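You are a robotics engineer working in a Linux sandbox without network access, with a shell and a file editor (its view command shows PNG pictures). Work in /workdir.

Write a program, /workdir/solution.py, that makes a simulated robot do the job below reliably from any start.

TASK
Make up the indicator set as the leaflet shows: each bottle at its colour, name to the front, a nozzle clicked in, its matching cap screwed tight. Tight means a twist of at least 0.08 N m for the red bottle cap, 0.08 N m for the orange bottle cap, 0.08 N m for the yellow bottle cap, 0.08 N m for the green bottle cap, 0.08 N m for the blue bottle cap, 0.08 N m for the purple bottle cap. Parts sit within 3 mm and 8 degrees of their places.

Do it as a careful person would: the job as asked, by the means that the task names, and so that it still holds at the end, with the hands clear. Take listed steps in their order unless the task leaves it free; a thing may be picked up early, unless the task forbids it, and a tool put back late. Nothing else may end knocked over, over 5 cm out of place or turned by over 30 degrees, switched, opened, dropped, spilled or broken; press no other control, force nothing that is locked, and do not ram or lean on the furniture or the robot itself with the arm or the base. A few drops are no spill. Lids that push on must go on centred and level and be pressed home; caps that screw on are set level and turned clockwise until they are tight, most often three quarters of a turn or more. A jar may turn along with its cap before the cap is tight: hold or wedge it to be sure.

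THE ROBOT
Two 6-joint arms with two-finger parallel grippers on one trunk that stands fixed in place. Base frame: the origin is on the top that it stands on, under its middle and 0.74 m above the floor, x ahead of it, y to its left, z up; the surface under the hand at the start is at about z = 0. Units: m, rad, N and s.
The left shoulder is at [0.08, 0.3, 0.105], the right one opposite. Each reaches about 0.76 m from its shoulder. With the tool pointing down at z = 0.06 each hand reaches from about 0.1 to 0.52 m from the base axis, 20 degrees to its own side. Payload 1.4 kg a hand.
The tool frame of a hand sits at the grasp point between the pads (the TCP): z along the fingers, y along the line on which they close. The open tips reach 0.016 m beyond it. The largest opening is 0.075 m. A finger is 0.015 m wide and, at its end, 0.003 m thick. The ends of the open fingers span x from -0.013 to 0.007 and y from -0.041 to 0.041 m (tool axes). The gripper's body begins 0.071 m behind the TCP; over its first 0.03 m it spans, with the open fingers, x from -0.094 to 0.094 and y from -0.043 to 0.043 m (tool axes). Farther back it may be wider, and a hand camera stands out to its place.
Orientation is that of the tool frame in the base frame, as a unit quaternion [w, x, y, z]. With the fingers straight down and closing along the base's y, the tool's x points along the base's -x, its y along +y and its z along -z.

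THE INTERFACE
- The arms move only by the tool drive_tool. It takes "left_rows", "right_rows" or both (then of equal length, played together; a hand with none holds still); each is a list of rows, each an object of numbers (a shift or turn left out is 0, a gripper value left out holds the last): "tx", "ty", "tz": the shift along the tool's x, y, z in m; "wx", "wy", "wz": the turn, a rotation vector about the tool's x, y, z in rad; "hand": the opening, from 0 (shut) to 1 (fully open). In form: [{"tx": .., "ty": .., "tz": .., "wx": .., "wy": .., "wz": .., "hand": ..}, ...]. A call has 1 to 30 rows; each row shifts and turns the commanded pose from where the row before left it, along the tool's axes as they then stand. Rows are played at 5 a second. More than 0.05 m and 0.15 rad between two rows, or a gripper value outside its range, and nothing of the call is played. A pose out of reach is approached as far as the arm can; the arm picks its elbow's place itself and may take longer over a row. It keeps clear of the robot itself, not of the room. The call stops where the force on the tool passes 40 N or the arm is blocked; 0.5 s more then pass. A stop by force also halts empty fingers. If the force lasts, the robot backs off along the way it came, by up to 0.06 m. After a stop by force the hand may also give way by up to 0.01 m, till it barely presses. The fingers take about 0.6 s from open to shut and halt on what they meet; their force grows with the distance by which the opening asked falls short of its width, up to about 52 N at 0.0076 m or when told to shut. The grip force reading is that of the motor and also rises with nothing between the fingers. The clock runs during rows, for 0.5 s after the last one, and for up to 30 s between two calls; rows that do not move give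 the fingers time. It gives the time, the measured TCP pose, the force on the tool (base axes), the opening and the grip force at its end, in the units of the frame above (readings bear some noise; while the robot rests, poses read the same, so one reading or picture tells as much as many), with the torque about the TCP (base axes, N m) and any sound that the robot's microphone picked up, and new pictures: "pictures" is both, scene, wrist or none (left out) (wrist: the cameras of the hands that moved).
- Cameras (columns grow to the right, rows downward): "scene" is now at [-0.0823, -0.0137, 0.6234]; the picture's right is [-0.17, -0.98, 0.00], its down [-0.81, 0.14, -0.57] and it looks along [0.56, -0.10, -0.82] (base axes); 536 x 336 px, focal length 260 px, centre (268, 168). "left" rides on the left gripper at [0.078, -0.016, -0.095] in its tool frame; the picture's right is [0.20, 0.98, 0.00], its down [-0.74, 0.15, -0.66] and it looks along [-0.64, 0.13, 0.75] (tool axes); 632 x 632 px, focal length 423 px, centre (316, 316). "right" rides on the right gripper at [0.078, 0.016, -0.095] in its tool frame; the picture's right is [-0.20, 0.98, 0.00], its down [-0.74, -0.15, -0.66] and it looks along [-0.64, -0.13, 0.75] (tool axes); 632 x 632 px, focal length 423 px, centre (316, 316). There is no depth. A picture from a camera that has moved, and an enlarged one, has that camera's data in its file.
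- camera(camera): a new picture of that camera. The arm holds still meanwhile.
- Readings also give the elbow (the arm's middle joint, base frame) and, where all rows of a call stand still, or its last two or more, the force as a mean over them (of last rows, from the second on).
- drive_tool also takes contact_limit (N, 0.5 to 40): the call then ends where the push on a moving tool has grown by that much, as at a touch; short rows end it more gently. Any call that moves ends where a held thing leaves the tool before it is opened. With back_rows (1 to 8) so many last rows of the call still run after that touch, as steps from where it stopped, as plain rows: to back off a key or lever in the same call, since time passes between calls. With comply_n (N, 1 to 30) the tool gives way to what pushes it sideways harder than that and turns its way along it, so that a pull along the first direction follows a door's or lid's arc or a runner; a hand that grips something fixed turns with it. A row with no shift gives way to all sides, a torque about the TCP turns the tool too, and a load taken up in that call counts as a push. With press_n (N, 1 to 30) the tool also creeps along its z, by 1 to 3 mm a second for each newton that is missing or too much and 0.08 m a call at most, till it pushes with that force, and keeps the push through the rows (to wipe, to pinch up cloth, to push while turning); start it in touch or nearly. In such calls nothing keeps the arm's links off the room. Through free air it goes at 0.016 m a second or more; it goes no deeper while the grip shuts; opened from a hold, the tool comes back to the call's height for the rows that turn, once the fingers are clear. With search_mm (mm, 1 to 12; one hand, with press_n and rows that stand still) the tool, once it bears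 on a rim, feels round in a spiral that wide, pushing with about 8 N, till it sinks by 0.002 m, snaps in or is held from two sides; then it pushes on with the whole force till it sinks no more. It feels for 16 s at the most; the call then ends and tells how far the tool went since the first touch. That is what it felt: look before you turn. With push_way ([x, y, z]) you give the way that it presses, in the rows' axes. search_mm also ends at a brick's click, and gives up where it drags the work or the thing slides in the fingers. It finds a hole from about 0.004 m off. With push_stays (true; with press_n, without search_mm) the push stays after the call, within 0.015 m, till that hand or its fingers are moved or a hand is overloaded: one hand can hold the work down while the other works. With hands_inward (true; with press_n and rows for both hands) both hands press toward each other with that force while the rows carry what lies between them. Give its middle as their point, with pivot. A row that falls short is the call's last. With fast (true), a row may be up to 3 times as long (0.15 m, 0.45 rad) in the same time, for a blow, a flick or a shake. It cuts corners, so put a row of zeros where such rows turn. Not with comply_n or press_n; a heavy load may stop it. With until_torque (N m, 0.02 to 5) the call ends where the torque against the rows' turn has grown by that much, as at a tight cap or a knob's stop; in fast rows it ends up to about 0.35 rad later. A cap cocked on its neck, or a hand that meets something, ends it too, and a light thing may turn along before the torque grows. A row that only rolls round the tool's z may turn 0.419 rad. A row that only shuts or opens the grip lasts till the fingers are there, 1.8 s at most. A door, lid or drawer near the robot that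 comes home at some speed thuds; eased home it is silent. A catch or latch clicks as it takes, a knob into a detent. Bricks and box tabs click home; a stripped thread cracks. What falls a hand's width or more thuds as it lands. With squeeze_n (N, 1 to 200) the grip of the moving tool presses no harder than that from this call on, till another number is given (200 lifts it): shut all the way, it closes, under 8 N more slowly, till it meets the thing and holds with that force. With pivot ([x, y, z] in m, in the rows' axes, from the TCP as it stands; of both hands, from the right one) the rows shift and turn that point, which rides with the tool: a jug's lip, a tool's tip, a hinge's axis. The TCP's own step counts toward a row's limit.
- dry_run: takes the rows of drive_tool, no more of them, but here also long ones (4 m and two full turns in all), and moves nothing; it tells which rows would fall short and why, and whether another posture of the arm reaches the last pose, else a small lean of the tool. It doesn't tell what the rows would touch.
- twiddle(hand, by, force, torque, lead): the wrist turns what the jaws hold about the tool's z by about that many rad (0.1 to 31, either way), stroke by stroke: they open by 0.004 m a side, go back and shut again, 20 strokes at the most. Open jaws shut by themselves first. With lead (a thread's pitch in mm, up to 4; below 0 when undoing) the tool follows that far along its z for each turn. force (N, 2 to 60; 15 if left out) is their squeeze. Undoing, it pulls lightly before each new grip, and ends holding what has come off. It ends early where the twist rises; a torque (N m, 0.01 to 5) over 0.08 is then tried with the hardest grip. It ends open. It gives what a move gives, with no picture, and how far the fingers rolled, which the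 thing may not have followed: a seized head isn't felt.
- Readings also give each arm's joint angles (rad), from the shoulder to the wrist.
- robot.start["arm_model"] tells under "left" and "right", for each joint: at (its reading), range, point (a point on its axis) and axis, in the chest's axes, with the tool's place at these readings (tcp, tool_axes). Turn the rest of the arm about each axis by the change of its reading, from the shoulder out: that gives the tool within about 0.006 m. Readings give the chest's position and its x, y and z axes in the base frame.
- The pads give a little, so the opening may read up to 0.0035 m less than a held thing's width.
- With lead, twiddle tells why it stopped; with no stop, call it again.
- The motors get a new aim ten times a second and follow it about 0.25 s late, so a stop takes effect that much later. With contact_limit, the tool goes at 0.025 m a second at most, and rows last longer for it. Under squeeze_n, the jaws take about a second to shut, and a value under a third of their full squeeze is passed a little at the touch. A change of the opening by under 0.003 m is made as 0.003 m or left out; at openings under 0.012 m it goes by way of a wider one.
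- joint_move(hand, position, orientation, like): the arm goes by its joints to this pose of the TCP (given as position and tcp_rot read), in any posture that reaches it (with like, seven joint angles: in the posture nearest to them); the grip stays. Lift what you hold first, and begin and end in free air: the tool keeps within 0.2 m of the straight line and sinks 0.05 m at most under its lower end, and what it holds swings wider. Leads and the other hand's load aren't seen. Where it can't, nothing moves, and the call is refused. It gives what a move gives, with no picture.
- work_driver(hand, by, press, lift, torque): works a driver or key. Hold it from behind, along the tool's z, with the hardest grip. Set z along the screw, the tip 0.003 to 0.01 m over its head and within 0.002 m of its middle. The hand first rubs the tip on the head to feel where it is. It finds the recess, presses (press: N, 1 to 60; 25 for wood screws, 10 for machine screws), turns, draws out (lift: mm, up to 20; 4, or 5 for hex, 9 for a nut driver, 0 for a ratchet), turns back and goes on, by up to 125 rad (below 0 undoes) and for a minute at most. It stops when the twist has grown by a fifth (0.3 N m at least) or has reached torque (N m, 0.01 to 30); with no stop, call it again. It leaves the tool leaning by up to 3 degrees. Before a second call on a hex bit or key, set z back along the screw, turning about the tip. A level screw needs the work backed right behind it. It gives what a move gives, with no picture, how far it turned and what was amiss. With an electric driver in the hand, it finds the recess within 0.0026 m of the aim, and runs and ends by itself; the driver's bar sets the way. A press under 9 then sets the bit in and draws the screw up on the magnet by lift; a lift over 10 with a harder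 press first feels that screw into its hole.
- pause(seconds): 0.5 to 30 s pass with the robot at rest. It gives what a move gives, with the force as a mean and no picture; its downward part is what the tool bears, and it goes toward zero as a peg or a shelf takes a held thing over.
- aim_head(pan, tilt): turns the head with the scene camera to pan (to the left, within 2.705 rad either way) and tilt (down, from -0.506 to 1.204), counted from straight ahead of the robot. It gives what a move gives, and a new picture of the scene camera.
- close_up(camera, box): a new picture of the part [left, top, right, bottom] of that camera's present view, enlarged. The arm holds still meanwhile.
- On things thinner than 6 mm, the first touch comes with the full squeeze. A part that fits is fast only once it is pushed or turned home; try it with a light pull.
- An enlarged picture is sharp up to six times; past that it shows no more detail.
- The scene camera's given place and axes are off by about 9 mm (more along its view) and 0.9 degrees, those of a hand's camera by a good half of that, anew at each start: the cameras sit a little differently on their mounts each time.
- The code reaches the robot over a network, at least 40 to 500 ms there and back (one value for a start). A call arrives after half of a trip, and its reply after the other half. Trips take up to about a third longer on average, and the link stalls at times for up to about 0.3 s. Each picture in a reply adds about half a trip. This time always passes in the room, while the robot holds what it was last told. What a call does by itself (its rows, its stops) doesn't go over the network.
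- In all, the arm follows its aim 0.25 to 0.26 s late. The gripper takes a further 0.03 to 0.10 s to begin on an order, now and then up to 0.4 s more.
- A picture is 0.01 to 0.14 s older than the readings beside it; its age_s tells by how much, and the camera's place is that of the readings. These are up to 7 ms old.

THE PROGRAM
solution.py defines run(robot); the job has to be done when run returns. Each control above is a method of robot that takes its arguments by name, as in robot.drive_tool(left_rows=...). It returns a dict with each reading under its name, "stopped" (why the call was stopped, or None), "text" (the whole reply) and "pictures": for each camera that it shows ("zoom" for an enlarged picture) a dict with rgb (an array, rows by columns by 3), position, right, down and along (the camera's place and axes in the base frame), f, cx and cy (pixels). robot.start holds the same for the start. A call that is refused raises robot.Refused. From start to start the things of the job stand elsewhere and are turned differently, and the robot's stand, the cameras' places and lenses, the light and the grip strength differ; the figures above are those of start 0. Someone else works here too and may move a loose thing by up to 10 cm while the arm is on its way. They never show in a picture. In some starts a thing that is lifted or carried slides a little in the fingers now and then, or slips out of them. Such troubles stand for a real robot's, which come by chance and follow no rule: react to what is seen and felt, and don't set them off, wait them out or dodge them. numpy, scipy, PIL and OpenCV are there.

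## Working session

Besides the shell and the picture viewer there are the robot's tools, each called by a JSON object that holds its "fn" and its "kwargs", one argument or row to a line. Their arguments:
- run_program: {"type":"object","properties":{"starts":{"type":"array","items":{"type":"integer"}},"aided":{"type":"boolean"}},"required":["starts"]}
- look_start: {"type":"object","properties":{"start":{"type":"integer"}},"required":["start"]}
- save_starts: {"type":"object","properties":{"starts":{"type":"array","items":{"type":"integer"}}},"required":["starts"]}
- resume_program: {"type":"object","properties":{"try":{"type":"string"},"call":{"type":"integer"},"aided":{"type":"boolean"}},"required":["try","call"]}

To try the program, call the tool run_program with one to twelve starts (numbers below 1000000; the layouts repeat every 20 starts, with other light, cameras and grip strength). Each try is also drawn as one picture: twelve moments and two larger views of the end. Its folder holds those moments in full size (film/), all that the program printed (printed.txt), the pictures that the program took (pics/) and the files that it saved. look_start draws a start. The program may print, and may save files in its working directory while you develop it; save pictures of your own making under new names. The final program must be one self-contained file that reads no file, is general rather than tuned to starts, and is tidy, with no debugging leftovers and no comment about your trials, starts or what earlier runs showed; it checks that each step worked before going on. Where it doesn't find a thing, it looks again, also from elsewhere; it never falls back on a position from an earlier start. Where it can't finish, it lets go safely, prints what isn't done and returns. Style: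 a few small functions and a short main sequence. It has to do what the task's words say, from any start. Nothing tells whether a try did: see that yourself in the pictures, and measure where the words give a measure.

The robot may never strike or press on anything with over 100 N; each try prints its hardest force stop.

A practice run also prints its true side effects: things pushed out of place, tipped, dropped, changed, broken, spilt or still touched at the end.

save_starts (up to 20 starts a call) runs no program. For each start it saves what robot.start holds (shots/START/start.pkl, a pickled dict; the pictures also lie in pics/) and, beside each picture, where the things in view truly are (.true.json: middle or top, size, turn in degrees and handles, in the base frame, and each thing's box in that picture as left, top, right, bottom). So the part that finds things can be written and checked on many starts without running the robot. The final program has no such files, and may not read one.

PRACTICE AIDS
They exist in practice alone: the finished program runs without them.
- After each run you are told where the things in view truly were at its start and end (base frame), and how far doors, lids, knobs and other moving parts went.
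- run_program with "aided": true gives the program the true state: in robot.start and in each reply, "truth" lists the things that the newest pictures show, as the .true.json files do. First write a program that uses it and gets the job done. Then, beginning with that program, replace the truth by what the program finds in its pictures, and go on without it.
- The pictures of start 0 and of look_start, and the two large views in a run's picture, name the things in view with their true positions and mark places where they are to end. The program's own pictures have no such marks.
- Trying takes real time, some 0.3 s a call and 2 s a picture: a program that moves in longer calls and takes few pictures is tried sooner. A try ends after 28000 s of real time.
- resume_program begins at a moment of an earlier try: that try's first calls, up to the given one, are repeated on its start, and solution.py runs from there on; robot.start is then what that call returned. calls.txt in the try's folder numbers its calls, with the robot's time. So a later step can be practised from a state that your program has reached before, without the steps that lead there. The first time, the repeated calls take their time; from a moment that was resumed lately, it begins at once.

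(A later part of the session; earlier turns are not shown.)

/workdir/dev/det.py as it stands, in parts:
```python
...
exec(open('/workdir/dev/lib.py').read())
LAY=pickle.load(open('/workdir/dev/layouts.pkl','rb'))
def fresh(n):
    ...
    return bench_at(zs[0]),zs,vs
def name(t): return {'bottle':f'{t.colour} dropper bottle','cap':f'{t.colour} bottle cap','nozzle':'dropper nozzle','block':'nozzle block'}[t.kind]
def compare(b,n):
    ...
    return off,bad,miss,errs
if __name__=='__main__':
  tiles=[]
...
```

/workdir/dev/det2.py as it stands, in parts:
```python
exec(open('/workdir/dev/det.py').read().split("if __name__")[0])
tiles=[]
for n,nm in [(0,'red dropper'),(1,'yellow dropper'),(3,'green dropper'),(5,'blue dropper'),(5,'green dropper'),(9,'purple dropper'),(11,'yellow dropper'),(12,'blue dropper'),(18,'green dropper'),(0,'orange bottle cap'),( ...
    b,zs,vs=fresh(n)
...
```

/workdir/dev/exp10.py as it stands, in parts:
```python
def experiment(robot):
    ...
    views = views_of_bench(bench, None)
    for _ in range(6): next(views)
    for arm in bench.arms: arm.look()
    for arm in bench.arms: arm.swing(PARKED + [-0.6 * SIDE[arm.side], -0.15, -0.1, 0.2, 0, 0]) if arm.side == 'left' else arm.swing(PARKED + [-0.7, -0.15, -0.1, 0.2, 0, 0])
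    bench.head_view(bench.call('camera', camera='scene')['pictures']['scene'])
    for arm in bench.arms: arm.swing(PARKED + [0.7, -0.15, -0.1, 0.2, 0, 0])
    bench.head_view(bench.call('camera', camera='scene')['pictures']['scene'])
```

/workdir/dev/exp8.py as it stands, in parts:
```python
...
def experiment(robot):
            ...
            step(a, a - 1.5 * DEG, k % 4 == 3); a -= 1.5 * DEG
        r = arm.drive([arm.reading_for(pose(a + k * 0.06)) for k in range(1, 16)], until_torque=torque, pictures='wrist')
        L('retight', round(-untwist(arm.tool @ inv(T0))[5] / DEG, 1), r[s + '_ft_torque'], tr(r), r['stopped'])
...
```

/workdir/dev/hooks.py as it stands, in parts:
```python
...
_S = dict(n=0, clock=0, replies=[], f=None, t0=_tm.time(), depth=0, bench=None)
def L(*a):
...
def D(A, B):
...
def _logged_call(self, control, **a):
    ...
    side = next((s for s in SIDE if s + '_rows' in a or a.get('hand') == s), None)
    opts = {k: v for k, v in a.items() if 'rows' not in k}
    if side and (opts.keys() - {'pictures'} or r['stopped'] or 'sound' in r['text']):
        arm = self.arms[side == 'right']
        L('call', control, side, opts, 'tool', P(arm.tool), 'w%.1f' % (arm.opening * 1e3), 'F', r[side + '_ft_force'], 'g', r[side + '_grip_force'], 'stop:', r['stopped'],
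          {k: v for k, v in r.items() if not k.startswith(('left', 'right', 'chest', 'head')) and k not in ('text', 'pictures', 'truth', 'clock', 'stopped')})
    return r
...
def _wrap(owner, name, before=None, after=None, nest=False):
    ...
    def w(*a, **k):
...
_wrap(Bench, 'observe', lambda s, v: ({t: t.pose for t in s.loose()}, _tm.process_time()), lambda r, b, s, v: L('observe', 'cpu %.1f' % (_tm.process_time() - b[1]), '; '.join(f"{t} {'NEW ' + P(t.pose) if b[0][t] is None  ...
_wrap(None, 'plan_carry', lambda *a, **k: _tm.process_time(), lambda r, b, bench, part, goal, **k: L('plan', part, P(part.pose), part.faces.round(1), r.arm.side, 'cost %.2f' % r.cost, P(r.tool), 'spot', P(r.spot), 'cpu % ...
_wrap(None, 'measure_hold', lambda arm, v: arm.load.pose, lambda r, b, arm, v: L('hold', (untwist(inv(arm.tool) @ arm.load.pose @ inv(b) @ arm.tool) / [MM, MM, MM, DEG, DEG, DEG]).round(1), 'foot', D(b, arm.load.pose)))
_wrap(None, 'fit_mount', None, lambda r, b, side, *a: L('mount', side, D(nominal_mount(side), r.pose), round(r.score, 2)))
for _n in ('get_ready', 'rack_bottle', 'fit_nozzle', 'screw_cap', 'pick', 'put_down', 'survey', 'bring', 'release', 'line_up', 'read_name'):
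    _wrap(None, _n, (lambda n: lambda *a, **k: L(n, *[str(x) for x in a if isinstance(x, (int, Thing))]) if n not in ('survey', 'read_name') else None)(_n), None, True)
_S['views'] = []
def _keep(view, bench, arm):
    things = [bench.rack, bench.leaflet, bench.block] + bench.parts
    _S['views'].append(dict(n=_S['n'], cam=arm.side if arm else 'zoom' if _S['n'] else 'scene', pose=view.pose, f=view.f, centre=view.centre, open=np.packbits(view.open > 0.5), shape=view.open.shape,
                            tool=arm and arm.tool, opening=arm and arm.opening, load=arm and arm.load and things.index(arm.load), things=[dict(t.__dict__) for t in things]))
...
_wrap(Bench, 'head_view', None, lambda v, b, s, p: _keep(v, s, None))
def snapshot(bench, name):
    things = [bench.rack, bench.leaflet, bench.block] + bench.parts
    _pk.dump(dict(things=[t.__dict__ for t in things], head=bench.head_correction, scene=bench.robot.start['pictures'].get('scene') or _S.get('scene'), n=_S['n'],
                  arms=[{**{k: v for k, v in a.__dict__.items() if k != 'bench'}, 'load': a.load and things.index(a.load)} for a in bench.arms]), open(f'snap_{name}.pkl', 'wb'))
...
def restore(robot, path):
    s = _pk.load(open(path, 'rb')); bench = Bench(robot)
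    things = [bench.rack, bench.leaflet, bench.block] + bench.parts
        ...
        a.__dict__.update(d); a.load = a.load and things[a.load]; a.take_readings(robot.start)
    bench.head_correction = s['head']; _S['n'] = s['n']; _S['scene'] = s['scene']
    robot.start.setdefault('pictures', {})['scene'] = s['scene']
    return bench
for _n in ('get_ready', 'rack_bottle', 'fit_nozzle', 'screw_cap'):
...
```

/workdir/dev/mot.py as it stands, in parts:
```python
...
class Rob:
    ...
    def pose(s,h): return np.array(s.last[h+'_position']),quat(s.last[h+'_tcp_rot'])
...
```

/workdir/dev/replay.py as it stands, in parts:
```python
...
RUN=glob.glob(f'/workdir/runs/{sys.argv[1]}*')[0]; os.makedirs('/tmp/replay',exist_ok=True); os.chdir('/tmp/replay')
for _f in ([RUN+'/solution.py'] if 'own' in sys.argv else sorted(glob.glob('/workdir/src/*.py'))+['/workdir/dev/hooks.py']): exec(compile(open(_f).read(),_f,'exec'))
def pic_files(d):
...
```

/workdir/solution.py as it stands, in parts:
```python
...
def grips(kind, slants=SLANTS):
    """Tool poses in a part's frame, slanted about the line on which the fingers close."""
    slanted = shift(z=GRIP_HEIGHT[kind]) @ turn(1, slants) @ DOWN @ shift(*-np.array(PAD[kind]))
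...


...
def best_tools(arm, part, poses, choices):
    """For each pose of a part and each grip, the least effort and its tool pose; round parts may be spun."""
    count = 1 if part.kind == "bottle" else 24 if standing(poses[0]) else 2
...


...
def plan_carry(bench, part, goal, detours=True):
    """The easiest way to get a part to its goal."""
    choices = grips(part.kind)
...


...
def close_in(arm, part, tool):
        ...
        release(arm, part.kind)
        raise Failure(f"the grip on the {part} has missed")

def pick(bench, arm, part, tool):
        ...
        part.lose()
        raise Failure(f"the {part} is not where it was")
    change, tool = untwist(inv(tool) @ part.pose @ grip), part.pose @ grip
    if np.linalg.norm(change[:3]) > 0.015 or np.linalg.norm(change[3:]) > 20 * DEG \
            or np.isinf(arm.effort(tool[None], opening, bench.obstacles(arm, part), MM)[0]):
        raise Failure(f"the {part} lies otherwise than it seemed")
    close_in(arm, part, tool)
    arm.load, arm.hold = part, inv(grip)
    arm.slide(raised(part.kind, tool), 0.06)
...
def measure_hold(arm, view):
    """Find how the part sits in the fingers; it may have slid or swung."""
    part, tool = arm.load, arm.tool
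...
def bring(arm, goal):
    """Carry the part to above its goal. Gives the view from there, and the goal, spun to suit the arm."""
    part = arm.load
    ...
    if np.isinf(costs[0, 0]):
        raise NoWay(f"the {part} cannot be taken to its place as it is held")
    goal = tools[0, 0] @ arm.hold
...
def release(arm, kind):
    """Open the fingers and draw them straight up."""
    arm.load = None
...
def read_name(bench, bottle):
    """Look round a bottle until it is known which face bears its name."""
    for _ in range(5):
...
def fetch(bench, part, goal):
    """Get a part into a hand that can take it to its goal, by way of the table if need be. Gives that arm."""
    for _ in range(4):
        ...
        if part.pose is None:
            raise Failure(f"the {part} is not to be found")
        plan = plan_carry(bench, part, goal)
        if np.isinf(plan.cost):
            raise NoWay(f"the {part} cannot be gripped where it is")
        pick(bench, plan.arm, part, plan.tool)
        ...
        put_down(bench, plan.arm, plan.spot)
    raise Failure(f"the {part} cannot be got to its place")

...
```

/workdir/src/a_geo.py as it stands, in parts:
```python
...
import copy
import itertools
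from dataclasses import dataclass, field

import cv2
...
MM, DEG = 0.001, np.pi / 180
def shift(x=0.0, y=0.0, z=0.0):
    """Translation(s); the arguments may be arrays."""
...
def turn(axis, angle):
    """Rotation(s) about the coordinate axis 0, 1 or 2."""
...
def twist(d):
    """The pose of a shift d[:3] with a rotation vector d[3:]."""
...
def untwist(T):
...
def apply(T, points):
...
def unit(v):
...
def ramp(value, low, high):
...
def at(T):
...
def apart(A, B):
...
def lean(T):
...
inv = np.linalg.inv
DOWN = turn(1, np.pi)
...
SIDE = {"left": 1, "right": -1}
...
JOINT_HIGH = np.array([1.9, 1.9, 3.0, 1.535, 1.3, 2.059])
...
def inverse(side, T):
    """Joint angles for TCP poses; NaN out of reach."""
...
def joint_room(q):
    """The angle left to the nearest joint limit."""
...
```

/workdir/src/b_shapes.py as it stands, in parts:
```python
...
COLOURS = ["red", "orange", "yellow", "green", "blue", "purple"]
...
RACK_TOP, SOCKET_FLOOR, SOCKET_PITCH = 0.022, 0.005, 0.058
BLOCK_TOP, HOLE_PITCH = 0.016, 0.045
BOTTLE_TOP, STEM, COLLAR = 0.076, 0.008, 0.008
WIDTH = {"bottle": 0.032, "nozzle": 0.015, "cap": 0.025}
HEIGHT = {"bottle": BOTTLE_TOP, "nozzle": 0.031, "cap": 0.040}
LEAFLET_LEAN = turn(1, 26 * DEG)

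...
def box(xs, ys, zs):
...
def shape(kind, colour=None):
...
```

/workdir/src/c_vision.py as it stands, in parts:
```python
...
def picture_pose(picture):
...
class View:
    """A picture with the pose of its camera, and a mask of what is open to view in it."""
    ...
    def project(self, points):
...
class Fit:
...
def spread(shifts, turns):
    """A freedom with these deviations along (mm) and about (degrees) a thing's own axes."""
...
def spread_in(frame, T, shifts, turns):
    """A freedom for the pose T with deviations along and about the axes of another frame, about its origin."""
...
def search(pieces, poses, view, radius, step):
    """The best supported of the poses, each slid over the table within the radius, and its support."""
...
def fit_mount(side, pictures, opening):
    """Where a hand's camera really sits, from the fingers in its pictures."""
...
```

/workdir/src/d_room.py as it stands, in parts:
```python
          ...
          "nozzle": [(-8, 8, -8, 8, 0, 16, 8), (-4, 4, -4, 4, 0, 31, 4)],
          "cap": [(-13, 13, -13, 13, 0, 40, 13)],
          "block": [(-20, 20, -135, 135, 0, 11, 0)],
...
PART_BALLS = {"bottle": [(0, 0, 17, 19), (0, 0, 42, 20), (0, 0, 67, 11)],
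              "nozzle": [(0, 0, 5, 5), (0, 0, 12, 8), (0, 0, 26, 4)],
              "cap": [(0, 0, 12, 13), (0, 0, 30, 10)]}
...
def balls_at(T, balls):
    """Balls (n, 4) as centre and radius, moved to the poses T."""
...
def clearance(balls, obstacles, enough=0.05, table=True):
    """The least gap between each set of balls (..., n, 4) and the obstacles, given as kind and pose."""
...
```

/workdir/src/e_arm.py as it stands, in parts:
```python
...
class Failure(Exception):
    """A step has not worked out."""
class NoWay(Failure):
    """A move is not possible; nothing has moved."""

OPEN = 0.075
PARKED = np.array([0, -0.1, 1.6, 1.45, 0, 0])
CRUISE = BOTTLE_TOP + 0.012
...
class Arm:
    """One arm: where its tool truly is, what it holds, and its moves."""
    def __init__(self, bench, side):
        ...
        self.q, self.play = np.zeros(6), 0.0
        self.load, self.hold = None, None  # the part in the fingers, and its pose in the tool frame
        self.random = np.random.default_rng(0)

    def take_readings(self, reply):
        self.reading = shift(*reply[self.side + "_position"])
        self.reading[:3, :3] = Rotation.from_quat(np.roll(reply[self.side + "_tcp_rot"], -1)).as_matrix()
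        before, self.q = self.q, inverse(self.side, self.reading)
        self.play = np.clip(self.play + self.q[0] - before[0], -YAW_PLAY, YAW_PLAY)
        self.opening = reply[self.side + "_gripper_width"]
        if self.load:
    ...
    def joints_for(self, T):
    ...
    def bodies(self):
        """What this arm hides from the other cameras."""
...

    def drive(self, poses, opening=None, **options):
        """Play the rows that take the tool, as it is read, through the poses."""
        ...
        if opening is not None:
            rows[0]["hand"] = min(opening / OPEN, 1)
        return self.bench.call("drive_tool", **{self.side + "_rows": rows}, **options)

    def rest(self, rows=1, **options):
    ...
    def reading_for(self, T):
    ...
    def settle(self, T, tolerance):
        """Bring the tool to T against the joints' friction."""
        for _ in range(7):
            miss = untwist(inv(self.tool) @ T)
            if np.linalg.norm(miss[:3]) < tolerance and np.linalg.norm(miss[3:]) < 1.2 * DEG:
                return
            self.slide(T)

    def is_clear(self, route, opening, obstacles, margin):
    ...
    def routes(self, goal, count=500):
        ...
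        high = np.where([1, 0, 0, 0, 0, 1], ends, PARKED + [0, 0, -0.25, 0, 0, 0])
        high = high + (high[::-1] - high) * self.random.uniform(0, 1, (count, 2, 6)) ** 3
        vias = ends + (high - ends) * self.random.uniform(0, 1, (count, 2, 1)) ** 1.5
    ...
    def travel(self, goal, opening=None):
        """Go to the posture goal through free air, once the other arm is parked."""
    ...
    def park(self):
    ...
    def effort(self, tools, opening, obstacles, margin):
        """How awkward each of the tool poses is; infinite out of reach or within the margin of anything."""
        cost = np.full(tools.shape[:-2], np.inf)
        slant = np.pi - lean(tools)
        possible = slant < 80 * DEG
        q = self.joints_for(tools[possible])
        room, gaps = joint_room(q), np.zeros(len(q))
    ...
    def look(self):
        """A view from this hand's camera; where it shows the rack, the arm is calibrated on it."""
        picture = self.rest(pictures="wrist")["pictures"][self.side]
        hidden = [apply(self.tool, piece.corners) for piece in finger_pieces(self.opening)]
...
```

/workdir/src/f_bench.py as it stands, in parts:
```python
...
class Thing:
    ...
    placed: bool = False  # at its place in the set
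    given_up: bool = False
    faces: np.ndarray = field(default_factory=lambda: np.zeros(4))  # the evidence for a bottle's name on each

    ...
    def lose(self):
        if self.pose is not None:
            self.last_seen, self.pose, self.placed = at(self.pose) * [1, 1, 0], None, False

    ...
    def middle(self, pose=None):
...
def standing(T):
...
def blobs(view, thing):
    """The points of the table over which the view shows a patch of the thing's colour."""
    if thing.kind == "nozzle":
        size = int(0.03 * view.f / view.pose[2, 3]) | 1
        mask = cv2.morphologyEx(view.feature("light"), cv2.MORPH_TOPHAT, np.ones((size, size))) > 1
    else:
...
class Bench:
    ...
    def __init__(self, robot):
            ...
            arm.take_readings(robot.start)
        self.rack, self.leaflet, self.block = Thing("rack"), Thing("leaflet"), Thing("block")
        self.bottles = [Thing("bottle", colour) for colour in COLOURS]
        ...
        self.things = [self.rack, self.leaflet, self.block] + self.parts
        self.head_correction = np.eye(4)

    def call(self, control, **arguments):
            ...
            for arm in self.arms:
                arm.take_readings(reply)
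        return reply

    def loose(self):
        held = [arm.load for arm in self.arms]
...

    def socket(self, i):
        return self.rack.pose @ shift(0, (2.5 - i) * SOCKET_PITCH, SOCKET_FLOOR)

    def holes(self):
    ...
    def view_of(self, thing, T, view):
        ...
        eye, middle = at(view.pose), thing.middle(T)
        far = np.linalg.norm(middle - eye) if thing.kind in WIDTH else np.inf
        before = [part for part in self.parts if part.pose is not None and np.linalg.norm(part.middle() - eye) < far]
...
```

```bash
cd /workdir && rm -rf /tmp/src_old2 && cp -r src /tmp/src_old2 && python3 - <<'E'
import re
def sub(f,a,b,n=1):
    s=open(f).read(); assert s.count(a)>=1,(f,a); open(f,'w').write(s.replace(a,b) if n==0 else s.replace(a,b,n))
f='src/e_arm.py'
sub(f,'''        self.load, self.hold = None, None  # the part in the fingers, and its pose in the tool frame
''','''        self.load, self.hold = None, None  # the part in the fingers, and its pose in the tool frame
        self.shut = False
''')
sub(f,'''        self.random = np.random.default_rng(0)
''','')
sub(f,'self.random.','RANDOM.',0)
sub(f,'''OPEN = 0.075
''','''RANDOM = np.random.default_rng(0)
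OPEN = 0.075
''')
sub(f,'''            rows[0]["hand"] = min(opening / OPEN, 1)
        return self.bench.call("drive_tool", **{self.side + "_rows": rows}, **options)
''','''            rows[0]["hand"], self.shut = min(opening / OPEN, 1), opening == 0
        reply = self.bench.call("drive_tool", **{self.side + "_rows": rows}, **options)
        if self.load and self.opening < 2 * MM:
            part, self.load = self.load, None
            part.lose()
            raise Failure(f"the {part} has slipped out of the fingers")
        return reply
''')
sub(f,'''        for _ in range(7):
            miss = untwist(inv(self.tool) @ T)
            if np.linalg.norm(miss[:3]) < tolerance and np.linalg.norm(miss[3:]) < 1.2 * DEG:
                return
            self.slide(T)
''','''        for _ in range(6):
            miss = untwist(inv(self.tool) @ T)
            off = (at(T) - at(self.tool)) * [1, 1, 0.6]
            if np.linalg.norm(off) < tolerance and np.linalg.norm(miss[3:]) < 1.2 * DEG:
                return
            self.slide(self.tool @ twist(0.85 * miss))

    def press(self, force, **options):
        """Push straight down with this force."""
        way = unit(at(inv(self.reading) @ self.reading_for(shift(z=-0.005) @ self.tool)))
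        return dict(press_n=force, push_way=way.round(4).tolist(), **options)
'''.replace('''
    def press(self, force, **options):
        """Push straight down with this force."""
''','''
    def pressing(self, force):
        """The options of a call that pushes straight down with this force."""
''').replace(', **options)',')'))
sub(f,'''        """How awkward each of the tool poses is; infinite out of reach or within the margin of anything."""
        cost = np.full(tools.shape[:-2], np.inf)
        slant = np.pi - lean(tools)
        possible = slant < 80 * DEG
''','''        """How awkward each of the tool poses is; infinite out of reach or within the margin of anything."""
        cost = np.full(tools.shape[:-2], np.inf)
        slant = np.pi - lean(tools)
        possible = (slant < 80 * DEG) & (abs(tools[..., 2, 1]) < 0.12)
''')
f='src/d_room.py'
sub(f,'"cap": [(-13, 13, -13, 13, 0, 40, 13)],','"cap": [(-13, 13, -13, 13, 0, 27, 13), (-11, 11, -11, 11, 0, 40, 11)],')
f='src/f_bench.py'
sub(f,'''    given_up: bool = False
''','''    done: bool = False  # and there for good: clicked in or screwed tight
    tries: int = 0
    searched: bool = False  # looked for everywhere in vain
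''')
sub(f,"self.last_seen, self.pose, self.placed = at(self.pose) * [1, 1, 0], None, False",
 "self.last_seen, self.pose = at(self.pose) * [1, 1, 0], None\n        self.placed = self.done = False")
sub(f,'''        self.head_correction = np.eye(4)
''','''        self.overview, self.head_correction = robot.start["pictures"]["scene"], np.eye(4)
        self.clicks = 0
''')
sub(f,'''                arm.take_readings(reply)
        return reply
''','''                arm.take_readings(reply)
        self.clicks += any(sound in str(reply.get("heard")) for sound in ("snap", "click"))
        return reply
''')
sub(f,'''    def socket(self, i):
        return self.rack.pose @ shift(0, (2.5 - i) * SOCKET_PITCH, SOCKET_FLOOR)
''','''    def place(self, kind, i):
        """Where a part is to end, at the rack's i-th colour."""
        return self.rack.pose @ shift(0, (2.5 - i) * SOCKET_PITCH, SOCKET_FLOOR + SEAT[kind])
''')
sub(f,"far = np.linalg.norm(middle - eye) if thing.kind in WIDTH else np.inf","far = np.linalg.norm(middle - eye) - 0.006 if thing.kind in WIDTH else np.inf")
sub(f,'''        if thing.kind == "nozzle":
            places[:0] = [([T], 0.004) for T in self.holes() if all(apart(T, t.pose) > 0.012 for t in known)]
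''','''        holes = {"nozzle": self.holes(), "bottle": [self.place("bottle", i) for i in range(6)]}.get(thing.kind, [])
        places[:0] = [([T], 0.004) for T in holes if all(apart(T, t.pose) > 0.012 for t in known)]
''')
f='src/b_shapes.py'
sub(f,'''LEAFLET_LEAN''','''SEAT = {"bottle": 0, "nozzle": BOTTLE_TOP - STEM, "cap": 0.064}  # a part's height in the set, over the socket's floor
LEAFLET_LEAN''')
sub(f,"BOTTLE_TOP, STEM, COLLAR = 0.076, 0.008, 0.008","BOTTLE_TOP, STEM = 0.076, 0.008")
E
cat > src/g_look.py <<'E'


# ---------------------------------------------------------------- looking round

def look_from(arm, tools, costs):
    """Look from the cheapest of the tool poses that the arm can get to."""
    for i in np.argsort(costs)[:4]:
        if np.isfinite(costs[i]):
            with suppress(NoWay):
                arm.travel(arm.joints_for(tools[i]), OPEN)
                return arm.look()
    raise NoWay(f"the {arm.side} arm finds no place to look from")


def look_at(bench, point, liking=lambda eyes: RANDOM.uniform(0, 0.6, len(eyes))):
    """Look at a point with the better placed hand; liking rates the ways from the point to the camera."""
    offers = []
    for arm in bench.arms:
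        tools, costs = arm.viewpoints(point)
        eyes = at(tools @ arm.mount) - point
        way = np.linalg.norm(arm.joints_for(tools) - arm.q, axis=1)
        costs = costs + 3 * np.linalg.norm(eyes, axis=1) + 0.2 * np.nan_to_num(way) - liking(unit(eyes))
        offers.append((arm, tools, costs + RANDOM.uniform(0, 0.1, len(costs))))
    return look_from(*min(offers, key=lambda offer: offer[2].min()))


def zoom_on(bench, corners):
    """An enlarged view of the scene camera that takes in the corners; None if they are out of its picture."""
    for arm in bench.arms:
        arm.park()
    size = np.array(bench.overview["rgb"].shape[1::-1])
    uv = View(bench.overview, picture_pose(bench.overview) @ bench.head_correction).project(corners)
    low, high = np.clip(uv.min(0), 0, size).astype(int), np.clip(uv.max(0), 0, size).astype(int)
    if (high - low).min() > 20:
        reply = bench.call("close_up", camera="scene", box=[*low.tolist(), *high.tolist()])
        return bench.head_view(reply["pictures"]["zoom"])


def views_of_bench(bench, likely_place):
    """Views over the whole bench, nearest to the likely place first: from the head, then twice from the hands."""
    def nearest_first(xs, ys):
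        spots = [at(bench.rack.pose @ shift(x, y)) for x in xs for y in ys]
        while spots:
            yield spots.pop(np.argmin([np.linalg.norm(spot - likely_place()) for spot in spots]))

    for spot in nearest_first((-0.08, 0.13), (-0.3, 0, 0.3)):
        view = zoom_on(bench, spot + box([-130, 130], [-175, 175], [0, 60]))
        if view:
            yield view
    for _ in range(2):
        for spot in nearest_first((-0.1, 0.04, 0.18), np.arange(-0.45, 0.46, 0.15)):
            with suppress(NoWay):
                yield look_at(bench, spot)


def survey(bench, kinds):
    """Look round until the places of the loose things of these kinds are known, or there is nowhere left to look."""
    def missing():
        return [thing for thing in bench.loose() if thing.kind in kinds and thing.pose is None and not thing.searched]

    def likely_place():
        thing = missing()[0]
        side = {"bottle": 0.35, "cap": -0.4}.get(thing.kind, 0)
        return at(bench.rack.pose @ shift(0.05, side)) if thing.last_seen is None else thing.last_seen

    for _ in range(2):
        if missing() and missing()[0].last_seen is not None:
            with suppress(NoWay):
                bench.observe(look_at(bench, likely_place()))
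    views = views_of_bench(bench, likely_place)
    while missing() and (view := next(views, None)):
        bench.observe(view)
    for thing in missing():
        thing.searched = True


def find_rack(bench):
    """Find the rack with the scene camera, turning the head if need be, and correct that camera's pose on it."""
    pieces = bench.rack.pieces()
    for pan in (0, 0.35, -0.35, None):
        view = View(bench.overview, picture_pose(bench.overview))
        T, _ = search(pieces[:6], [shift(0.25, -0.05) @ turn(2, a * DEG) for a in range(-8, 9, 4)], view, 0.22, 0.007)
        T = fit(pieces[:6], T, [view], spread([10, 10, 0], [0, 0, 3]), 10 * MM).pose
        found = fit(pieces, T, [view], spread_in(view.pose, T, 6, 0.6), 4 * MM)
        if found.score > 0.6:
            bench.rack.pose, bench.head_correction = T, inv(view.pose) @ T @ inv(found.pose) @ view.pose
            return
        if pan is not None:
            bench.overview = bench.call("aim_head", pan=pan, tilt=0.95)["pictures"]["scene"]
    raise Failure("the rack is not to be seen")


def find_leaflet(bench):
    view, pieces = bench.head_view(bench.overview), bench.leaflet.pieces()
    poses = [bench.rack.pose @ shift(0.2, y) @ turn(2, a * DEG) @ LEAFLET_LEAN
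             for a in range(-20, 21, 4) for y in (-0.1, 0.1)]
    T, _ = search(pieces, poses, view, 0.13, 0.008)
    bench.leaflet.pose = fit(pieces, T, [view], spread_in(shift(*at(T)), T, [10, 10, 2], [0, 0.3, 3]), 10 * MM).pose


def find_mount(arm):
    """Raise an arm to its parked posture, and learn where its camera sits from the fingers in its pictures."""
    pictures = [arm.bench.robot.start["pictures"][arm.side]]
    arm.swing(np.minimum(arm.q + [0, -0.1, 0, 0.1, 0, 0], JOINT_HIGH - 0.05))
    for roll in (0, 0.8, -0.8):
        arm.swing(PARKED + [0, 0, 0, 0, 0, roll], OPEN)
        pictures.append(arm.rest(pictures="wrist")["pictures"][arm.side])
        found = fit_mount(arm.side, pictures[-2:], arm.opening)
        if found.score > 0.6:
            arm.mount = found.pose
            return
    raise Failure(f"the {arm.side} hand's camera does not see its fingers")


def calibrate(bench, arm):
    """Learn what an arm's readings miss, from views of the rack."""
    near = at(bench.place("bottle", 1 if arm.side == "left" else 4))
    for roll, slant, along in [(0, 10, 0), (50, 0, 0), (95, 15, 0), (10, 30, 0.1), (-50, 0, 0), (-95, 15, 0.03),
                               (-20, 0, 0.05), (30, 20, 0), (0, 0, 0), (-40, 20, 0), (70, 10, 0.05)]:
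        tools, costs = arm.viewpoints(near - [0.02, along * SIDE[arm.side], -0.02])
        off = abs(arm.joints_for(tools)[:, 5] - roll * DEG) + abs(np.pi - lean(tools) - slant * DEG)
        with suppress(NoWay):
            look_from(arm, tools, 0.3 * costs + np.nan_to_num(off))
        if len(arm.sightings) >= 7:
            break
    if len(arm.sightings) < 4:
        raise Failure(f"the {arm.side} hand's camera does not see the rack well enough")


def get_ready(bench):
    find_rack(bench)
    find_leaflet(bench)
    for arm in bench.arms:
        find_mount(arm)
    for view in itertools.islice(views_of_bench(bench, lambda: at(bench.rack.pose)), 6):
        bench.observe(view)
    for arm in bench.arms[::-1]:
        calibrate(bench, arm)
E
cat > src/h_carry.py <<'E'


# ---------------------------------------------------------------- picking and carrying

# The point of the pads (tool frame) that meets a part, and the part's height there.
PAD = {"bottle": (-0.004, 0, 0.006), "nozzle": (0, 0, 0.013), "cap": (0, 0, 0.009)}
GRIP_HEIGHT = {"bottle": 0.043, "nozzle": 0.0128, "cap": 0.013}
SQUEEZE = {"bottle": 25, "nozzle": 35, "cap": 30}
SPARE = 0.016  # how much wider than a part the fingers open
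UP = shift(z=0.06)
SLANTS = np.array([-110, -90, -75, -60, -50, -40, -30, -20, -10, 0, 10, 20, 30, 40, 50, 60, 75, 90, 110]) * DEG


def grips(kind, slants=SLANTS):
    """Tool poses in a part's frame, slanted about the line on which the fingers close."""
    slanted = shift(z=GRIP_HEIGHT[kind]) @ turn(1, slants) @ DOWN @ shift(*-np.array(PAD[kind]))
    return (turn(2, np.arange(4 if kind == "bottle" else 1) * np.pi / 2)[:, None] @ slanted).reshape(-1, 4, 4)


def best_tools(arm, part, poses, choices):
    """For each pose of a part and each grip, the least effort and its tool pose; round parts may be spun."""
    spins = turn(2, np.arange(1 if part.kind == "bottle" else 24) * 15 * DEG)
    tools = poses[:, None, None] @ (spins @ choices[:, None])
    opening, obstacles = WIDTH[part.kind] + SPARE, arm.bench.obstacles(arm, part)
    costs = arm.effort(tools, opening, obstacles, 0.0025)
    fine = np.isfinite(costs)
    costs[fine] += 0.5 * arm.effort(UP @ tools[fine], opening, obstacles, 0.008)
    costs += RANDOM.uniform(0, 0.4 * min(part.tries, 3), costs.shape)
    if is_sunk(poses[0]):  # a camera on the robot's side of the rack sees the most
        costs += 0.2 * (1 + tools[..., :3, 0] @ arm.bench.rack.pose[:3, 0])
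    best = costs.argmin(-1)[..., None]
    return np.take_along_axis(costs, best, -1)[..., 0], np.take_along_axis(tools, best[..., None, None], 2)[:, :, 0]


def free_spots(bench, part, goal, count=16):
    """Poses on clear stretches of the table, on a part's way to its goal, in which it can be put down."""
    points = np.array([(x, y, 0.01, MM) for x in np.arange(0.1, 0.47, 0.03) for y in np.arange(-0.45, 0.46, 0.03)])
    gaps = clearance(points[:, None], bench.obstacles(None, part), 0.09, table=False)
    detour = sum(np.linalg.norm(points[:, :2] - at(T)[:2], axis=1) for T in (part.pose, goal))
    cost, poses = np.where(gaps > 0.045, detour - 3 * gaps, np.inf), []
    bearings = np.arange(0, 360, 30) * DEG
    for _ in range(count):
        if np.isfinite(cost.min()):
            x, y = points[cost.argmin(), :2]
            cost[np.linalg.norm(points[:, :2] - [x, y], axis=1) < 0.055] = np.inf
            poses += list(shift(x, y) @ turn(2, bearings[:12 if part.kind == "bottle" else 1]))
            poses += list(lying(part.kind, x, y, bearings)) if not standing(part.pose) else []
    return np.array(poses)


@dataclass
class Plan:
    cost: float
    arm: Arm
    tool: np.ndarray  # where to grip
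    spot: np.ndarray = None  # where to put the part down for another grip, if it cannot go straight to its goal


def plan_carry(bench, part, goal, detours=True):
    """The easiest way to get a part to its goal."""
    choices = grips(part.kind)
    starts = [best_tools(arm, part, part.pose[None], choices) for arm in bench.arms]
    ends = [best_tools(arm, part, goal[None], choices)[0] for arm in bench.arms]
    plans = [Plan((costs + end).min(), arm, tools[0, (costs + end).argmin()])
             for arm, (costs, tools), end in zip(bench.arms, starts, ends)]
    if detours and min(plan.cost for plan in plans) > 6 + part.tries:
        spots = free_spots(bench, part, goal)
        stops = [best_tools(arm, part, spots, choices)[0] for arm in bench.arms]
        onward = np.min([(stop + end).min(1) for stop, end in zip(stops, ends)], 0)
        for arm, (costs, tools), stop in zip(bench.arms, starts, stops):
            total = costs + stop + onward[:, None]
            i, k = np.unravel_index(total.argmin(), total.shape)
            plans.append(Plan(total.min() + 1, arm, tools[0, k], spots[i]))
    return min(plans, key=lambda plan: plan.cost)


def holds(arm, kind):
    return -0.004 < arm.opening - WIDTH[kind] < 0.003


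def aim(bench, arm, part, tool, opening):
    """Go above a loose part and look at it afresh. Gives the tool pose that grips it as it now lies."""
    grip = inv(part.pose) @ tool
    arm.travel(arm.joints_for(UP @ tool), opening)
    if part not in bench.observe(arm.look()):
        part.lose()
        raise Failure(f"the {part} is not where it was")
    spins = turn(2, np.arange(4) * np.pi / 2 if part.kind == "bottle" else np.zeros(1))
    tools = part.pose @ spins @ grip
    changes = np.linalg.norm(untwist(inv(tool) @ tools) / np.repeat([0.015, 20 * DEG], 3), axis=1)
    if changes[0] > 1 or np.isinf(arm.effort(tools[:1], opening, bench.obstacles(arm, part), 0)[0]):
        raise Failure(f"the {part} lies otherwise than it seemed")
    return tools[0]


def close_in(arm, part, tool):
    """Go down from above until the open fingers are round a part, and shut them."""
    arm.settle(UP @ tool, 0.003)
    arm.slide(shift(z=MM) @ tool, 0.025, contact_limit=8)
    if arm.tool[2, 3] > tool[2, 3] + 0.006:
        raise Failure(f"the fingers have met something on their way to the {part}")
    arm.settle(tool, 0.001)
    arm.rest(opening=0, squeeze_n=SQUEEZE[part.kind])


def release(arm):
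    """Open the fingers and draw them straight up."""
    arm.load = None
    arm.rest(opening=arm.opening + SPARE)
    arm.slide(UP @ arm.tool, 0.08)


def pick(bench, arm, part, tool):
    """Grip a loose part and lift it."""
    tool = aim(bench, arm, part, tool, WIDTH[part.kind] + SPARE)
    close_in(arm, part, tool)
    if not holds(arm, part.kind):
        part.lose()
        raise Failure(f"the grip on the {part} has missed")
    hold = inv(arm.tool) @ part.pose
    arm.load, arm.hold = part, shift(*at(inv(tool) @ arm.tool) * -np.array([1, 0, 1])) @ inv(tool) @ part.pose
    arm.slide(UP @ tool, 0.06)


def draw_clear(bench, part):
    """Pinch a part that lies too near to something else, any way round, and draw it into the open."""
    bearings, offers = np.arange(0, 360, 15) * DEG, []
    ways = 0.04 * np.c_[np.cos(bearings), np.sin(bearings), 0 * bearings]
    balls = balls_at(part.pose, np.array(PART_BALLS[part.kind]) * MM)
    gaps = clearance(balls + np.pad(ways, [(0, 0), (0, 1)])[:, None], bench.obstacles(None, part), 0.06, table=False)
    way = shift(*ways[gaps.argmax()] + MM * Z)
    for arm, frame in itertools.product(bench.arms, shift(*part.middle()) @ turn(2, bearings)):
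        across = apply(inv(frame), np.vstack(part.bodies()))[:, 1]
        tools = frame @ shift(0, across.min() + np.ptp(across) / 2) @ turn(1, SLANTS[6:-6]) @ DOWN \
            @ shift(*-np.array(PAD[part.kind]))
        opening = np.ptp(across) + SPARE / 2
        costs = sum(arm.effort(T @ tools, opening, bench.obstacles(arm, part), MM) for T in (np.eye(4), UP, way))
        offers.append((costs.min() + (np.inf if opening > OPEN else 0), arm, tools[costs.argmin()], opening))
    cost, arm, tool, opening = min(offers, key=lambda offer: offer[0])
    if np.isinf(cost):
        raise NoWay(f"the {part} cannot be gripped where it is")
    tool = aim(bench, arm, part, tool, opening)
    close_in(arm, part, tool)
    arm.slide(way @ arm.tool, 0.025, contact_limit=8)
    release(arm)
    part.pose = way @ part.pose
    part.lose()


def measure_hold(arm, view):
    """Find how the part sits in the fingers; it may have slid or swung."""
    part, tool = arm.load, arm.tool
    pieces = shape("nozzle", "shaded") if part.kind == "nozzle" else part.pieces()
    pads = tool @ shift(*PAD[part.kind])
    best = Fit(None, -1, 0)
    for slides, swings in [([0], [0]), (np.arange(0, 13, 3), np.arange(-24, 25, 6))]:
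        poses = [shift(z=-slide * MM) @ pads @ turn(1, swing * DEG) @ inv(pads) @ part.pose
                 for slide in slides for swing in swings]
        T, _ = search(pieces, poses, view, 0, 0.002)
        found = fit(pieces, T, [view], spread_in(pads, T, [1.5, 0.5, 1.5], [1, 4, 1]), 3 * MM)
        if found.score > best.score + 0.15:
            best = found
        if best.score > 0.75:
            break
    if best.score > 0.6:
        part.pose, arm.hold = best.pose, inv(tool) @ best.pose


def bring(arm, goal):
    """Carry the part to above its goal. Gives the view from there, and the goal, spun to suit the arm."""
    part = arm.load
    costs, tools = best_tools(arm, part, goal[None], inv(arm.hold)[None])
    if np.isinf(costs[0, 0]):
        raise NoWay(f"the {part} cannot be taken to its place as it is held")
    goal = tools[0, 0] @ arm.hold
    arm.travel(arm.joints_for(UP @ tools[0, 0]))
    view = arm.look()
    measure_hold(arm, view)
    return view, goal


def lower(arm, goal, height, tolerance):
    """Line the held part up this high over its goal, and lower it until it touches."""
    T = goal @ inv(arm.hold)
    arm.settle(shift(z=arm.tool[2, 3] - T[2, 3]) @ T, 0.003)
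    if not arm.slide(shift(z=height + MM) @ T, 0.025, contact_limit=5)["stopped"]:
        arm.settle(shift(z=height) @ T, tolerance)
        arm.slide(shift(z=-0.006) @ T, 0.015, contact_limit=5)


def put_down(bench, arm, spot):
    part = arm.load
    view, spot = bring(arm, spot)
    bench.observe(view)
    lower(arm, spot, 0.008, 0.003)
    release(arm)
    part.pose, part.sharpness = shift(*(at(part.pose) - at(spot)) * [1, 1, 0]) @ spot, 0


def recover(bench):
    """After a step that has failed: get the hands clear, and put down what they hold."""
    for arm, _ in itertools.product(bench.arms, range(3)):
        with suppress(Failure):
            if arm.shut and not arm.load:
                arm.rest(opening=arm.opening + SPARE)
            if arm.tool[2, 3] < CRUISE + 0.04:
                arm.slide(shift(z=CRUISE + 0.05 - arm.tool[2, 3]) @ arm.tool, 0.06)
            if arm.load:
                spots = free_spots(bench, arm.load, arm.load.pose, 30)
                costs, _ = best_tools(arm, arm.load, spots, inv(arm.hold)[None])
                put_down(bench, arm, spots[(costs[:, 0] + 4 * apart(spots, arm.tool)).argmin()])


def read_name(bench, bottle):
    """Look round a bottle until it is known which face bears its name."""
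    for _ in range(5):
        if bottle.pose is None or bottle.faces[0] > 0.3 or (bottle.faces[1:] < -0.3).all():
            return
        normals = -(bottle.pose @ turn(2, np.flatnonzero(bottle.faces > -0.3) * np.pi / 2))[:, :3, 0]
        bench.observe(look_at(bench, bottle.middle(), lambda eyes: 3 * ramp(eyes @ normals.T, 0.2, 0.45).sum(1)))


def fetch(bench, part, goal):
    """Get a part into a hand that can take it to its goal, by way of the table if need be. Gives that arm."""
    for _ in range(5):
        survey(bench, ("block", part.kind))
        if part.kind == "bottle":
            read_name(bench, part)
        if part.pose is None:
            raise Failure(f"the {part} is not to be found")
        plan = plan_carry(bench, part, goal)
        if np.isinf(plan.cost):
            draw_clear(bench, part)
            continue
        pick(bench, plan.arm, part, plan.tool)
        if plan.spot is None:
            return plan.arm
        put_down(bench, plan.arm, plan.spot)
    raise Failure(f"the {part} cannot be got to its place")
E
cat > src/i_steps.py <<'E'


# ---------------------------------------------------------------- the leaflet's steps

# How far above its final place a part meets the rim that it has to enter, and how far it may rest above that place.
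ENTRY = {"bottle": RACK_TOP - SOCKET_FLOOR, "nozzle": STEM, "cap": 0.012}
SLACK = {"bottle": 0.005, "nozzle": 0.005, "cap": 0.009}
SEATING_FORCE = {"bottle": 8, "nozzle": 25, "cap": 5}
TWIST, TURN_STEP = 0.2, 7.5 * DEG  # N m on a cap, well over what makes it tight; its turn from row to row


def rise_of(bench, part, view):
    """How far above its place the view shows a part: infinite if it is askew or not there, None if hidden."""
    view, pieces = bench.view_of(part, part.pose, view), part.pieces(True)
    T, _ = search(pieces, shift(z=np.arange(0, 11, 2) * MM) @ part.pose, view, 0, 2 * MM)
    found = fit(pieces, T, [view], spread([0.8, 0.8, 3], [3, 3, 3]), 3 * MM)
    if found.shown > 0.4:
        return (at(found.pose) - at(part.pose))[2] if found.score > 0.45 and lean(found.pose) < 8 * DEG else np.inf


def set_in(bench, part, goal):
    """Fetch a part and set it into or onto its place, feeling for the way in where it meets a rim."""
    arm, kind = fetch(bench, part, goal), part.kind
    for _ in range(3):
        _, goal = bring(arm, goal)
        if not holds(arm, kind):
            raise Failure(f"the {part} has slid in the fingers")
        clicks = bench.clicks
        lower(arm, goal, ENTRY[kind] + 0.005, 0.0009)
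        touched = part.pose[2, 3]
        if bench.clicks == clicks and (kind == "nozzle" or touched > goal[2, 3] + SLACK[kind]):
            arm.rest(2, search_mm=4, **arm.pressing(SEATING_FORCE[kind]))
        if bench.clicks > clicks or part.pose[2, 3] < max(goal[2, 3] + SLACK[kind], touched - 0.004):
            release(arm)
            part.pose, part.placed, part.done = goal, True, kind == "bottle" or bench.clicks > clicks
            if rise_of(bench, part, arm.look()) == np.inf:
                part.lose()
                raise Failure(f"the {part} has not stayed in its place")
            return
        arm.slide(UP @ goal @ inv(arm.hold), 0.04)
    raise Failure(f"the {part} does not go into its place")


def take_hold(arm, part, tool):
    """Grip a part at its place in the set."""
    arm.travel(arm.joints_for(UP @ tool), WIDTH[part.kind] + SPARE)
    arm.look()
    close_in(arm, part, tool)
    if not holds(arm, part.kind):
        part.lose()
        raise Failure(f"the {part} is not in its place")


def rack_bottle(bench, i):
    set_in(bench, bench.bottles[i], bench.place("bottle", i))


def fit_nozzle(bench, i):
    nozzles, goal = bench.nozzles, bench.place("nozzle", i)
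    if not nozzles[i].placed:
        survey(bench, ("block", "nozzle"))
        costs = {k: plan_carry(bench, nozzle, goal, False).cost + nozzle.tries for k, nozzle in enumerate(nozzles)
                 if nozzle.pose is not None and not nozzle.placed}
        k = min(costs, key=costs.get, default=i)
        nozzles[i], nozzles[k] = nozzles[k], nozzles[i]
        set_in(bench, nozzles[i], goal)
    nozzle = nozzles[i]
    if not nozzle.done:
        offers = [(arm, *best_tools(arm, nozzle, goal[None], grips("nozzle", np.zeros(1)))) for arm in bench.arms]
        arm, _, tools = min(offers, key=lambda offer: offer[1][0, 0])
        take_hold(arm, nozzle, shift(z=0.003) @ tools[0, 0])
        clicks = bench.clicks
        arm.rest(2, search_mm=3, **arm.pressing(30))
        release(arm)
        rise = rise_of(bench, nozzle, arm.look())
        nozzle.done = bench.clicks > clicks or (rise is not None and rise < 0.0015)
        if not nozzle.done:
            raise Failure("the nozzle has not clicked in")


def longest_stroke(bench, cap):
    """The arm that can turn a cap the farthest in one grip, and the tool poses of that clockwise stroke."""
    offers = []
    for arm, grip in itertools.product(bench.arms, grips("cap", np.array([0, -10, 10, -20, 20]) * DEG)):
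        tools = shift(z=2 * MM) @ cap.pose @ turn(2, -np.arange(96) * TURN_STEP) @ grip
        costs = arm.effort(tools, WIDTH["cap"] + SPARE, bench.obstacles(arm, cap), 0.003)
        costs += arm.effort(UP @ tools, WIDTH["cap"] + SPARE, bench.obstacles(arm, cap), 0.008)
        costs[joint_room(arm.joints_for(tools)) < 0.1] = np.inf
        for run in np.ma.clump_unmasked(np.ma.masked_invalid(costs)):
            gain = len(tools[run][:31]) - 4 * costs[run].mean() - 3 * apart(arm.tool, cap.pose)
            offers.append((gain, arm, tools[run][:31]))
    _, arm, tools = max(offers, key=lambda offer: offer[0], default=(0, None, []))
    if len(tools) < 8:
        raise NoWay(f"there is no room to turn the {cap}")
    return arm, tools


def stroke(arm, tools):
    """Turn the gripped cap along the tool poses until it resists. Gives the turn, and whether it did resist."""
    level = shift(z=arm.tool[2, 3] - tools[0, 2, 3])
    reply = arm.drive([arm.reading_for(level @ T) for T in tools[1:]], until_torque=TWIST, **arm.pressing(3))
    reached = np.linalg.norm(tools[:, :3, :3] - arm.tool[:3, :3], axis=(1, 2)).argmin()
    return reached, "torque" in (reply["stopped"] or "")


def screw_cap(bench, i):
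    cap = bench.caps[i]
    if not cap.placed:
        set_in(bench, cap, bench.place("cap", i))
    arm, tools = longest_stroke(bench, cap)
    take_hold(arm, cap, tools[0])
    turned, resisted = 0, False
    while turned < 5 * np.pi * 2:
        reached, resists = stroke(arm, tools)
        turned += max(reached, 1) * TURN_STEP
        if resisted and resists and reached <= 3:
            break
        resisted = resists
        arm.rest(opening=WIDTH["cap"] + SPARE)
        arm.drive([arm.reading_for(T) for T in tools[reached::-1][:30]])
        arm.settle(tools[0], 0.001)
        arm.rest(opening=0, squeeze_n=SQUEEZE["cap"])
    release(arm)
    rise = rise_of(bench, cap, arm.look())
    cap.done = resists and rise != np.inf and (turned > 3 * np.pi or (rise or 0) < 0.003)
    if not cap.done:
        raise Failure(f"the {cap} has not screwed down")


def check_set(bench):
    """Look the rack over from the head. What is missing there, or faces the wrong way, is to be done again."""
    view = zoom_on(bench, apply(bench.rack.pose, box([-50, 30], [-190, 190], [0, 120])))
    rack = bench.rack.pose
    found = fit(bench.rack.pieces(), rack, [bench.view_of(bench.rack, rack, view)], spread_in(view.pose, rack, 3, 0.3))
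    view.pose = rack @ inv(found.pose) @ view.pose
    for stack in zip(bench.bottles, bench.nozzles, bench.caps):
        bottle, *upper = placed = [part for part in stack if part.placed] or [None]
        if bottle and rise_of(bench, placed[-1], view) == np.inf:
            placed[-1].lose()
        elif bottle and not upper and read_faces(bench.view_of(bottle, bottle.pose, view), bottle.pose)[0] < -0.5:
            bottle.placed = bottle.done = False
            bottle.faces = np.array([0, 0, 0, -1.0])
            bottle.pose = bottle.pose @ turn(2, np.pi / 2)


def work_through(bench, step, parts, bases):
    """Do a step at each colour whose base is ready, trying again where it fails."""
    for _ in range(5):
        wanted = [i for i in range(6) if bases[i].done and not parts[i].done]
        if not wanted:
            return
        for i in wanted:
            try:
                step(bench, i)
            except Failure as failure:
                print(f"Trouble at {COLOURS[i]}: {failure}.")
                parts[i].tries += 1
                recover(bench)
        with suppress(Failure):
            check_set(bench)


def finish(bench):
    """Get the hands clear and tell what is not done."""
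    recover(bench)
    for arm in bench.arms:
        with suppress(Failure):
            arm.park()
    undone = [f"{colour} {part.kind}" for parts in (bench.bottles, bench.nozzles, bench.caps)
              for colour, part in zip(COLOURS, parts) if not part.done]
    print("Not done: " + ", ".join(undone) + "." if undone else "The indicator set is made up.")
E
cat > src/z_main.py <<'E'


def run(robot):
    bench = Bench(robot)
    try:
        get_ready(bench)
        for _ in range(2):
            work_through(bench, rack_bottle, bench.bottles, [bench.rack] * 6)
            work_through(bench, fit_nozzle, bench.nozzles, bench.bottles)
            work_through(bench, screw_cap, bench.caps, bench.nozzles)
    except Failure as failure:
        print(f"Cannot go on: {failure}.")
    finish(bench)
E
python3 - <<'E'
def sub(f,a,b,n=1):
    s=open(f).read(); assert s.count(a)>=1,(f,a); open(f,'w').write(s.replace(a,b) if n==0 else s.replace(a,b,n))
import os; os.chdir('/workdir')
sub('src/a_geo.py','import itertools\n','import itertools\nfrom contextlib import suppress\n')
sub('src/f_bench.py','Thing("rack"), Thing','Thing("rack", done=True), Thing')
sub('src/h_carry.py','''    spins = turn(2, np.arange(4) * np.pi / 2 if part.kind == "bottle" else np.zeros(1))
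    tools = part.pose @ spins @ grip
    changes = np.linalg.norm(untwist(inv(tool) @ tools) / np.repeat([0.015, 20 * DEG], 3), axis=1)
    if changes[0] > 1 or np.isinf(arm.effort(tools[:1], opening, bench.obstacles(arm, part), 0)[0]):
        raise Failure(f"the {part} lies otherwise than it seemed")
    return tools[0]
''','''    change, tool = untwist(inv(tool) @ part.pose @ grip), part.pose @ grip
    if np.linalg.norm(change[:3]) > 0.015 or np.linalg.norm(change[3:]) > 20 * DEG \\
            or np.isinf(arm.effort(tool[None], opening, bench.obstacles(arm, part), 0)[0]):
        raise Failure(f"the {part} lies otherwise than it seemed")
    return tool
''')
sub('src/h_carry.py','''    hold = inv(arm.tool) @ part.pose
''','')
h='dev/hooks.py'
sub(h,"'line_up', 'read_name')","'lower', 'read_name', 'draw_clear', 'recover', 'check_set', 'take_hold', 'set_in')")
sub(h,"_S['views'] = []","""_wrap(None, 'stroke', None, lambda r, b, arm, tools: L('stroke', len(tools), r, D(tools[r[0]], arm.tool)))
_fit = fit
def fit(*a, **k):
    _S['fit'] = r = _fit(*a, **k); return r
_wrap(None, 'rise_of', None, lambda r, b, bench, part, v: L('rise', part, r and round(r * 1e3, 1), D(part.pose, _S['fit'].pose), 'score %.2f shown %.2f' % (_S['fit'].score, _S['fit'].shown)))
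_S['views'] = []""")
sub(h,"'foot', D(b, arm.load.pose))","'foot', D(b, arm.load.pose), 'score %.2f shown %.2f' % (_S['fit'].score, _S['fit'].shown))")
sub(h,"things = [bench.rack, bench.leaflet, bench.block] + bench.parts\n    _pk.dump(dict(things=[t.__dict__ for t in things], head=bench.head_correction, scene=bench.robot.start['pictures'].get('scene') or _S.get('scene'), n=_S['n'],",
 "things = [bench.rack, bench.leaflet, bench.block] + bench.bottles + bench.caps + bench.nozzles\n    _pk.dump(dict(things=[t.__dict__ for t in things], head=bench.head_correction, scene=bench.overview, n=_S['n'],")
sub(h,"s = _pk.load(open(path, 'rb')); bench = Bench(robot)","s = _pk.load(open(path, 'rb')); robot.start.setdefault('pictures', {})['scene'] = s['scene']; bench = Bench(robot)")
sub(h,"""; _S['scene'] = s['scene']
    robot.start.setdefault('pictures', {})['scene'] = s['scene']
""","\n")
sub(h,"lambda r, b, bench, part, goal, **k: L('plan'","lambda r, b, bench, part, goal, detours=True: detours and L('plan'")
sub(h,"def snapshot(bench, name):\n","def snapshot(bench, name):\n    if _os.environ.get('LOGTO'): return\n")
sub(h,"'stop:', r['stopped'],","'stop:', (r['stopped'] or '')[:75],")
sub(h,"if not k.startswith(('left', 'right', 'chest', 'head'))","if not k.startswith(('left', 'right', 'chest', 'head', 'stopped'))")
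sub(h,"opts = {k: v for k, v in a.items() if 'rows' not in k}\n    if side","opts = {k: v for k, v in a.items() if 'rows' not in k and k != 'push_way'}\n    if side")
E
cat > dev/fake.py <<'E'
"""Kinematic stand-in with oracle perception, to exercise planning on the saved layouts."""
import sys,os,glob,pickle,json,time
os.environ['LOGTO']='/tmp/fake.txt'; os.chdir('/tmp')
for _f in sorted(glob.glob('/workdir/src/*.py'))+['/workdir/dev/hooks.py']: exec(compile(open(_f).read(),_f,'exec'))
LAY=pickle.load(open('/workdir/dev/layouts.pkl','rb'))
class Fake:
    class Refused(Exception): pass
    def __init__(s,n):
        s.start=pickle.load(open(f'/workdir/shots/{n}/start.pkl','rb')); s.T={}; s.w={h:0.075 for h in SIDE}; s.t=0; s.width=0.032; s.calls=0; s.pics=0; s.turned=0
        for h in SIDE:
            T=shift(*s.start[h+'_position']); T[:3,:3]=Rotation.from_quat(np.roll(s.start[h+'_tcp_rot'],-1)).as_matrix(); s.T[h]=T
    def reply(s):
        r=dict(stopped=None,text='',clock=s.t,pictures={})
        for h in SIDE: r.update({h+'_position':at(s.T[h]).tolist(),h+'_tcp_rot':np.roll(Rotation.from_matrix(s.T[h][:3,:3]).as_quat(),1).tolist(),h+'_gripper_width':s.w[h],h+'_ft_force':[0,0,0],h+'_grip_force':0})
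        return r
    def drive_tool(s,**k):
        s.calls+=1; s.t+=0.8; stop=None
        for h in SIDE:
            rows=k.get(h+'_rows',[]); assert len(rows)<=30
            for r in rows:
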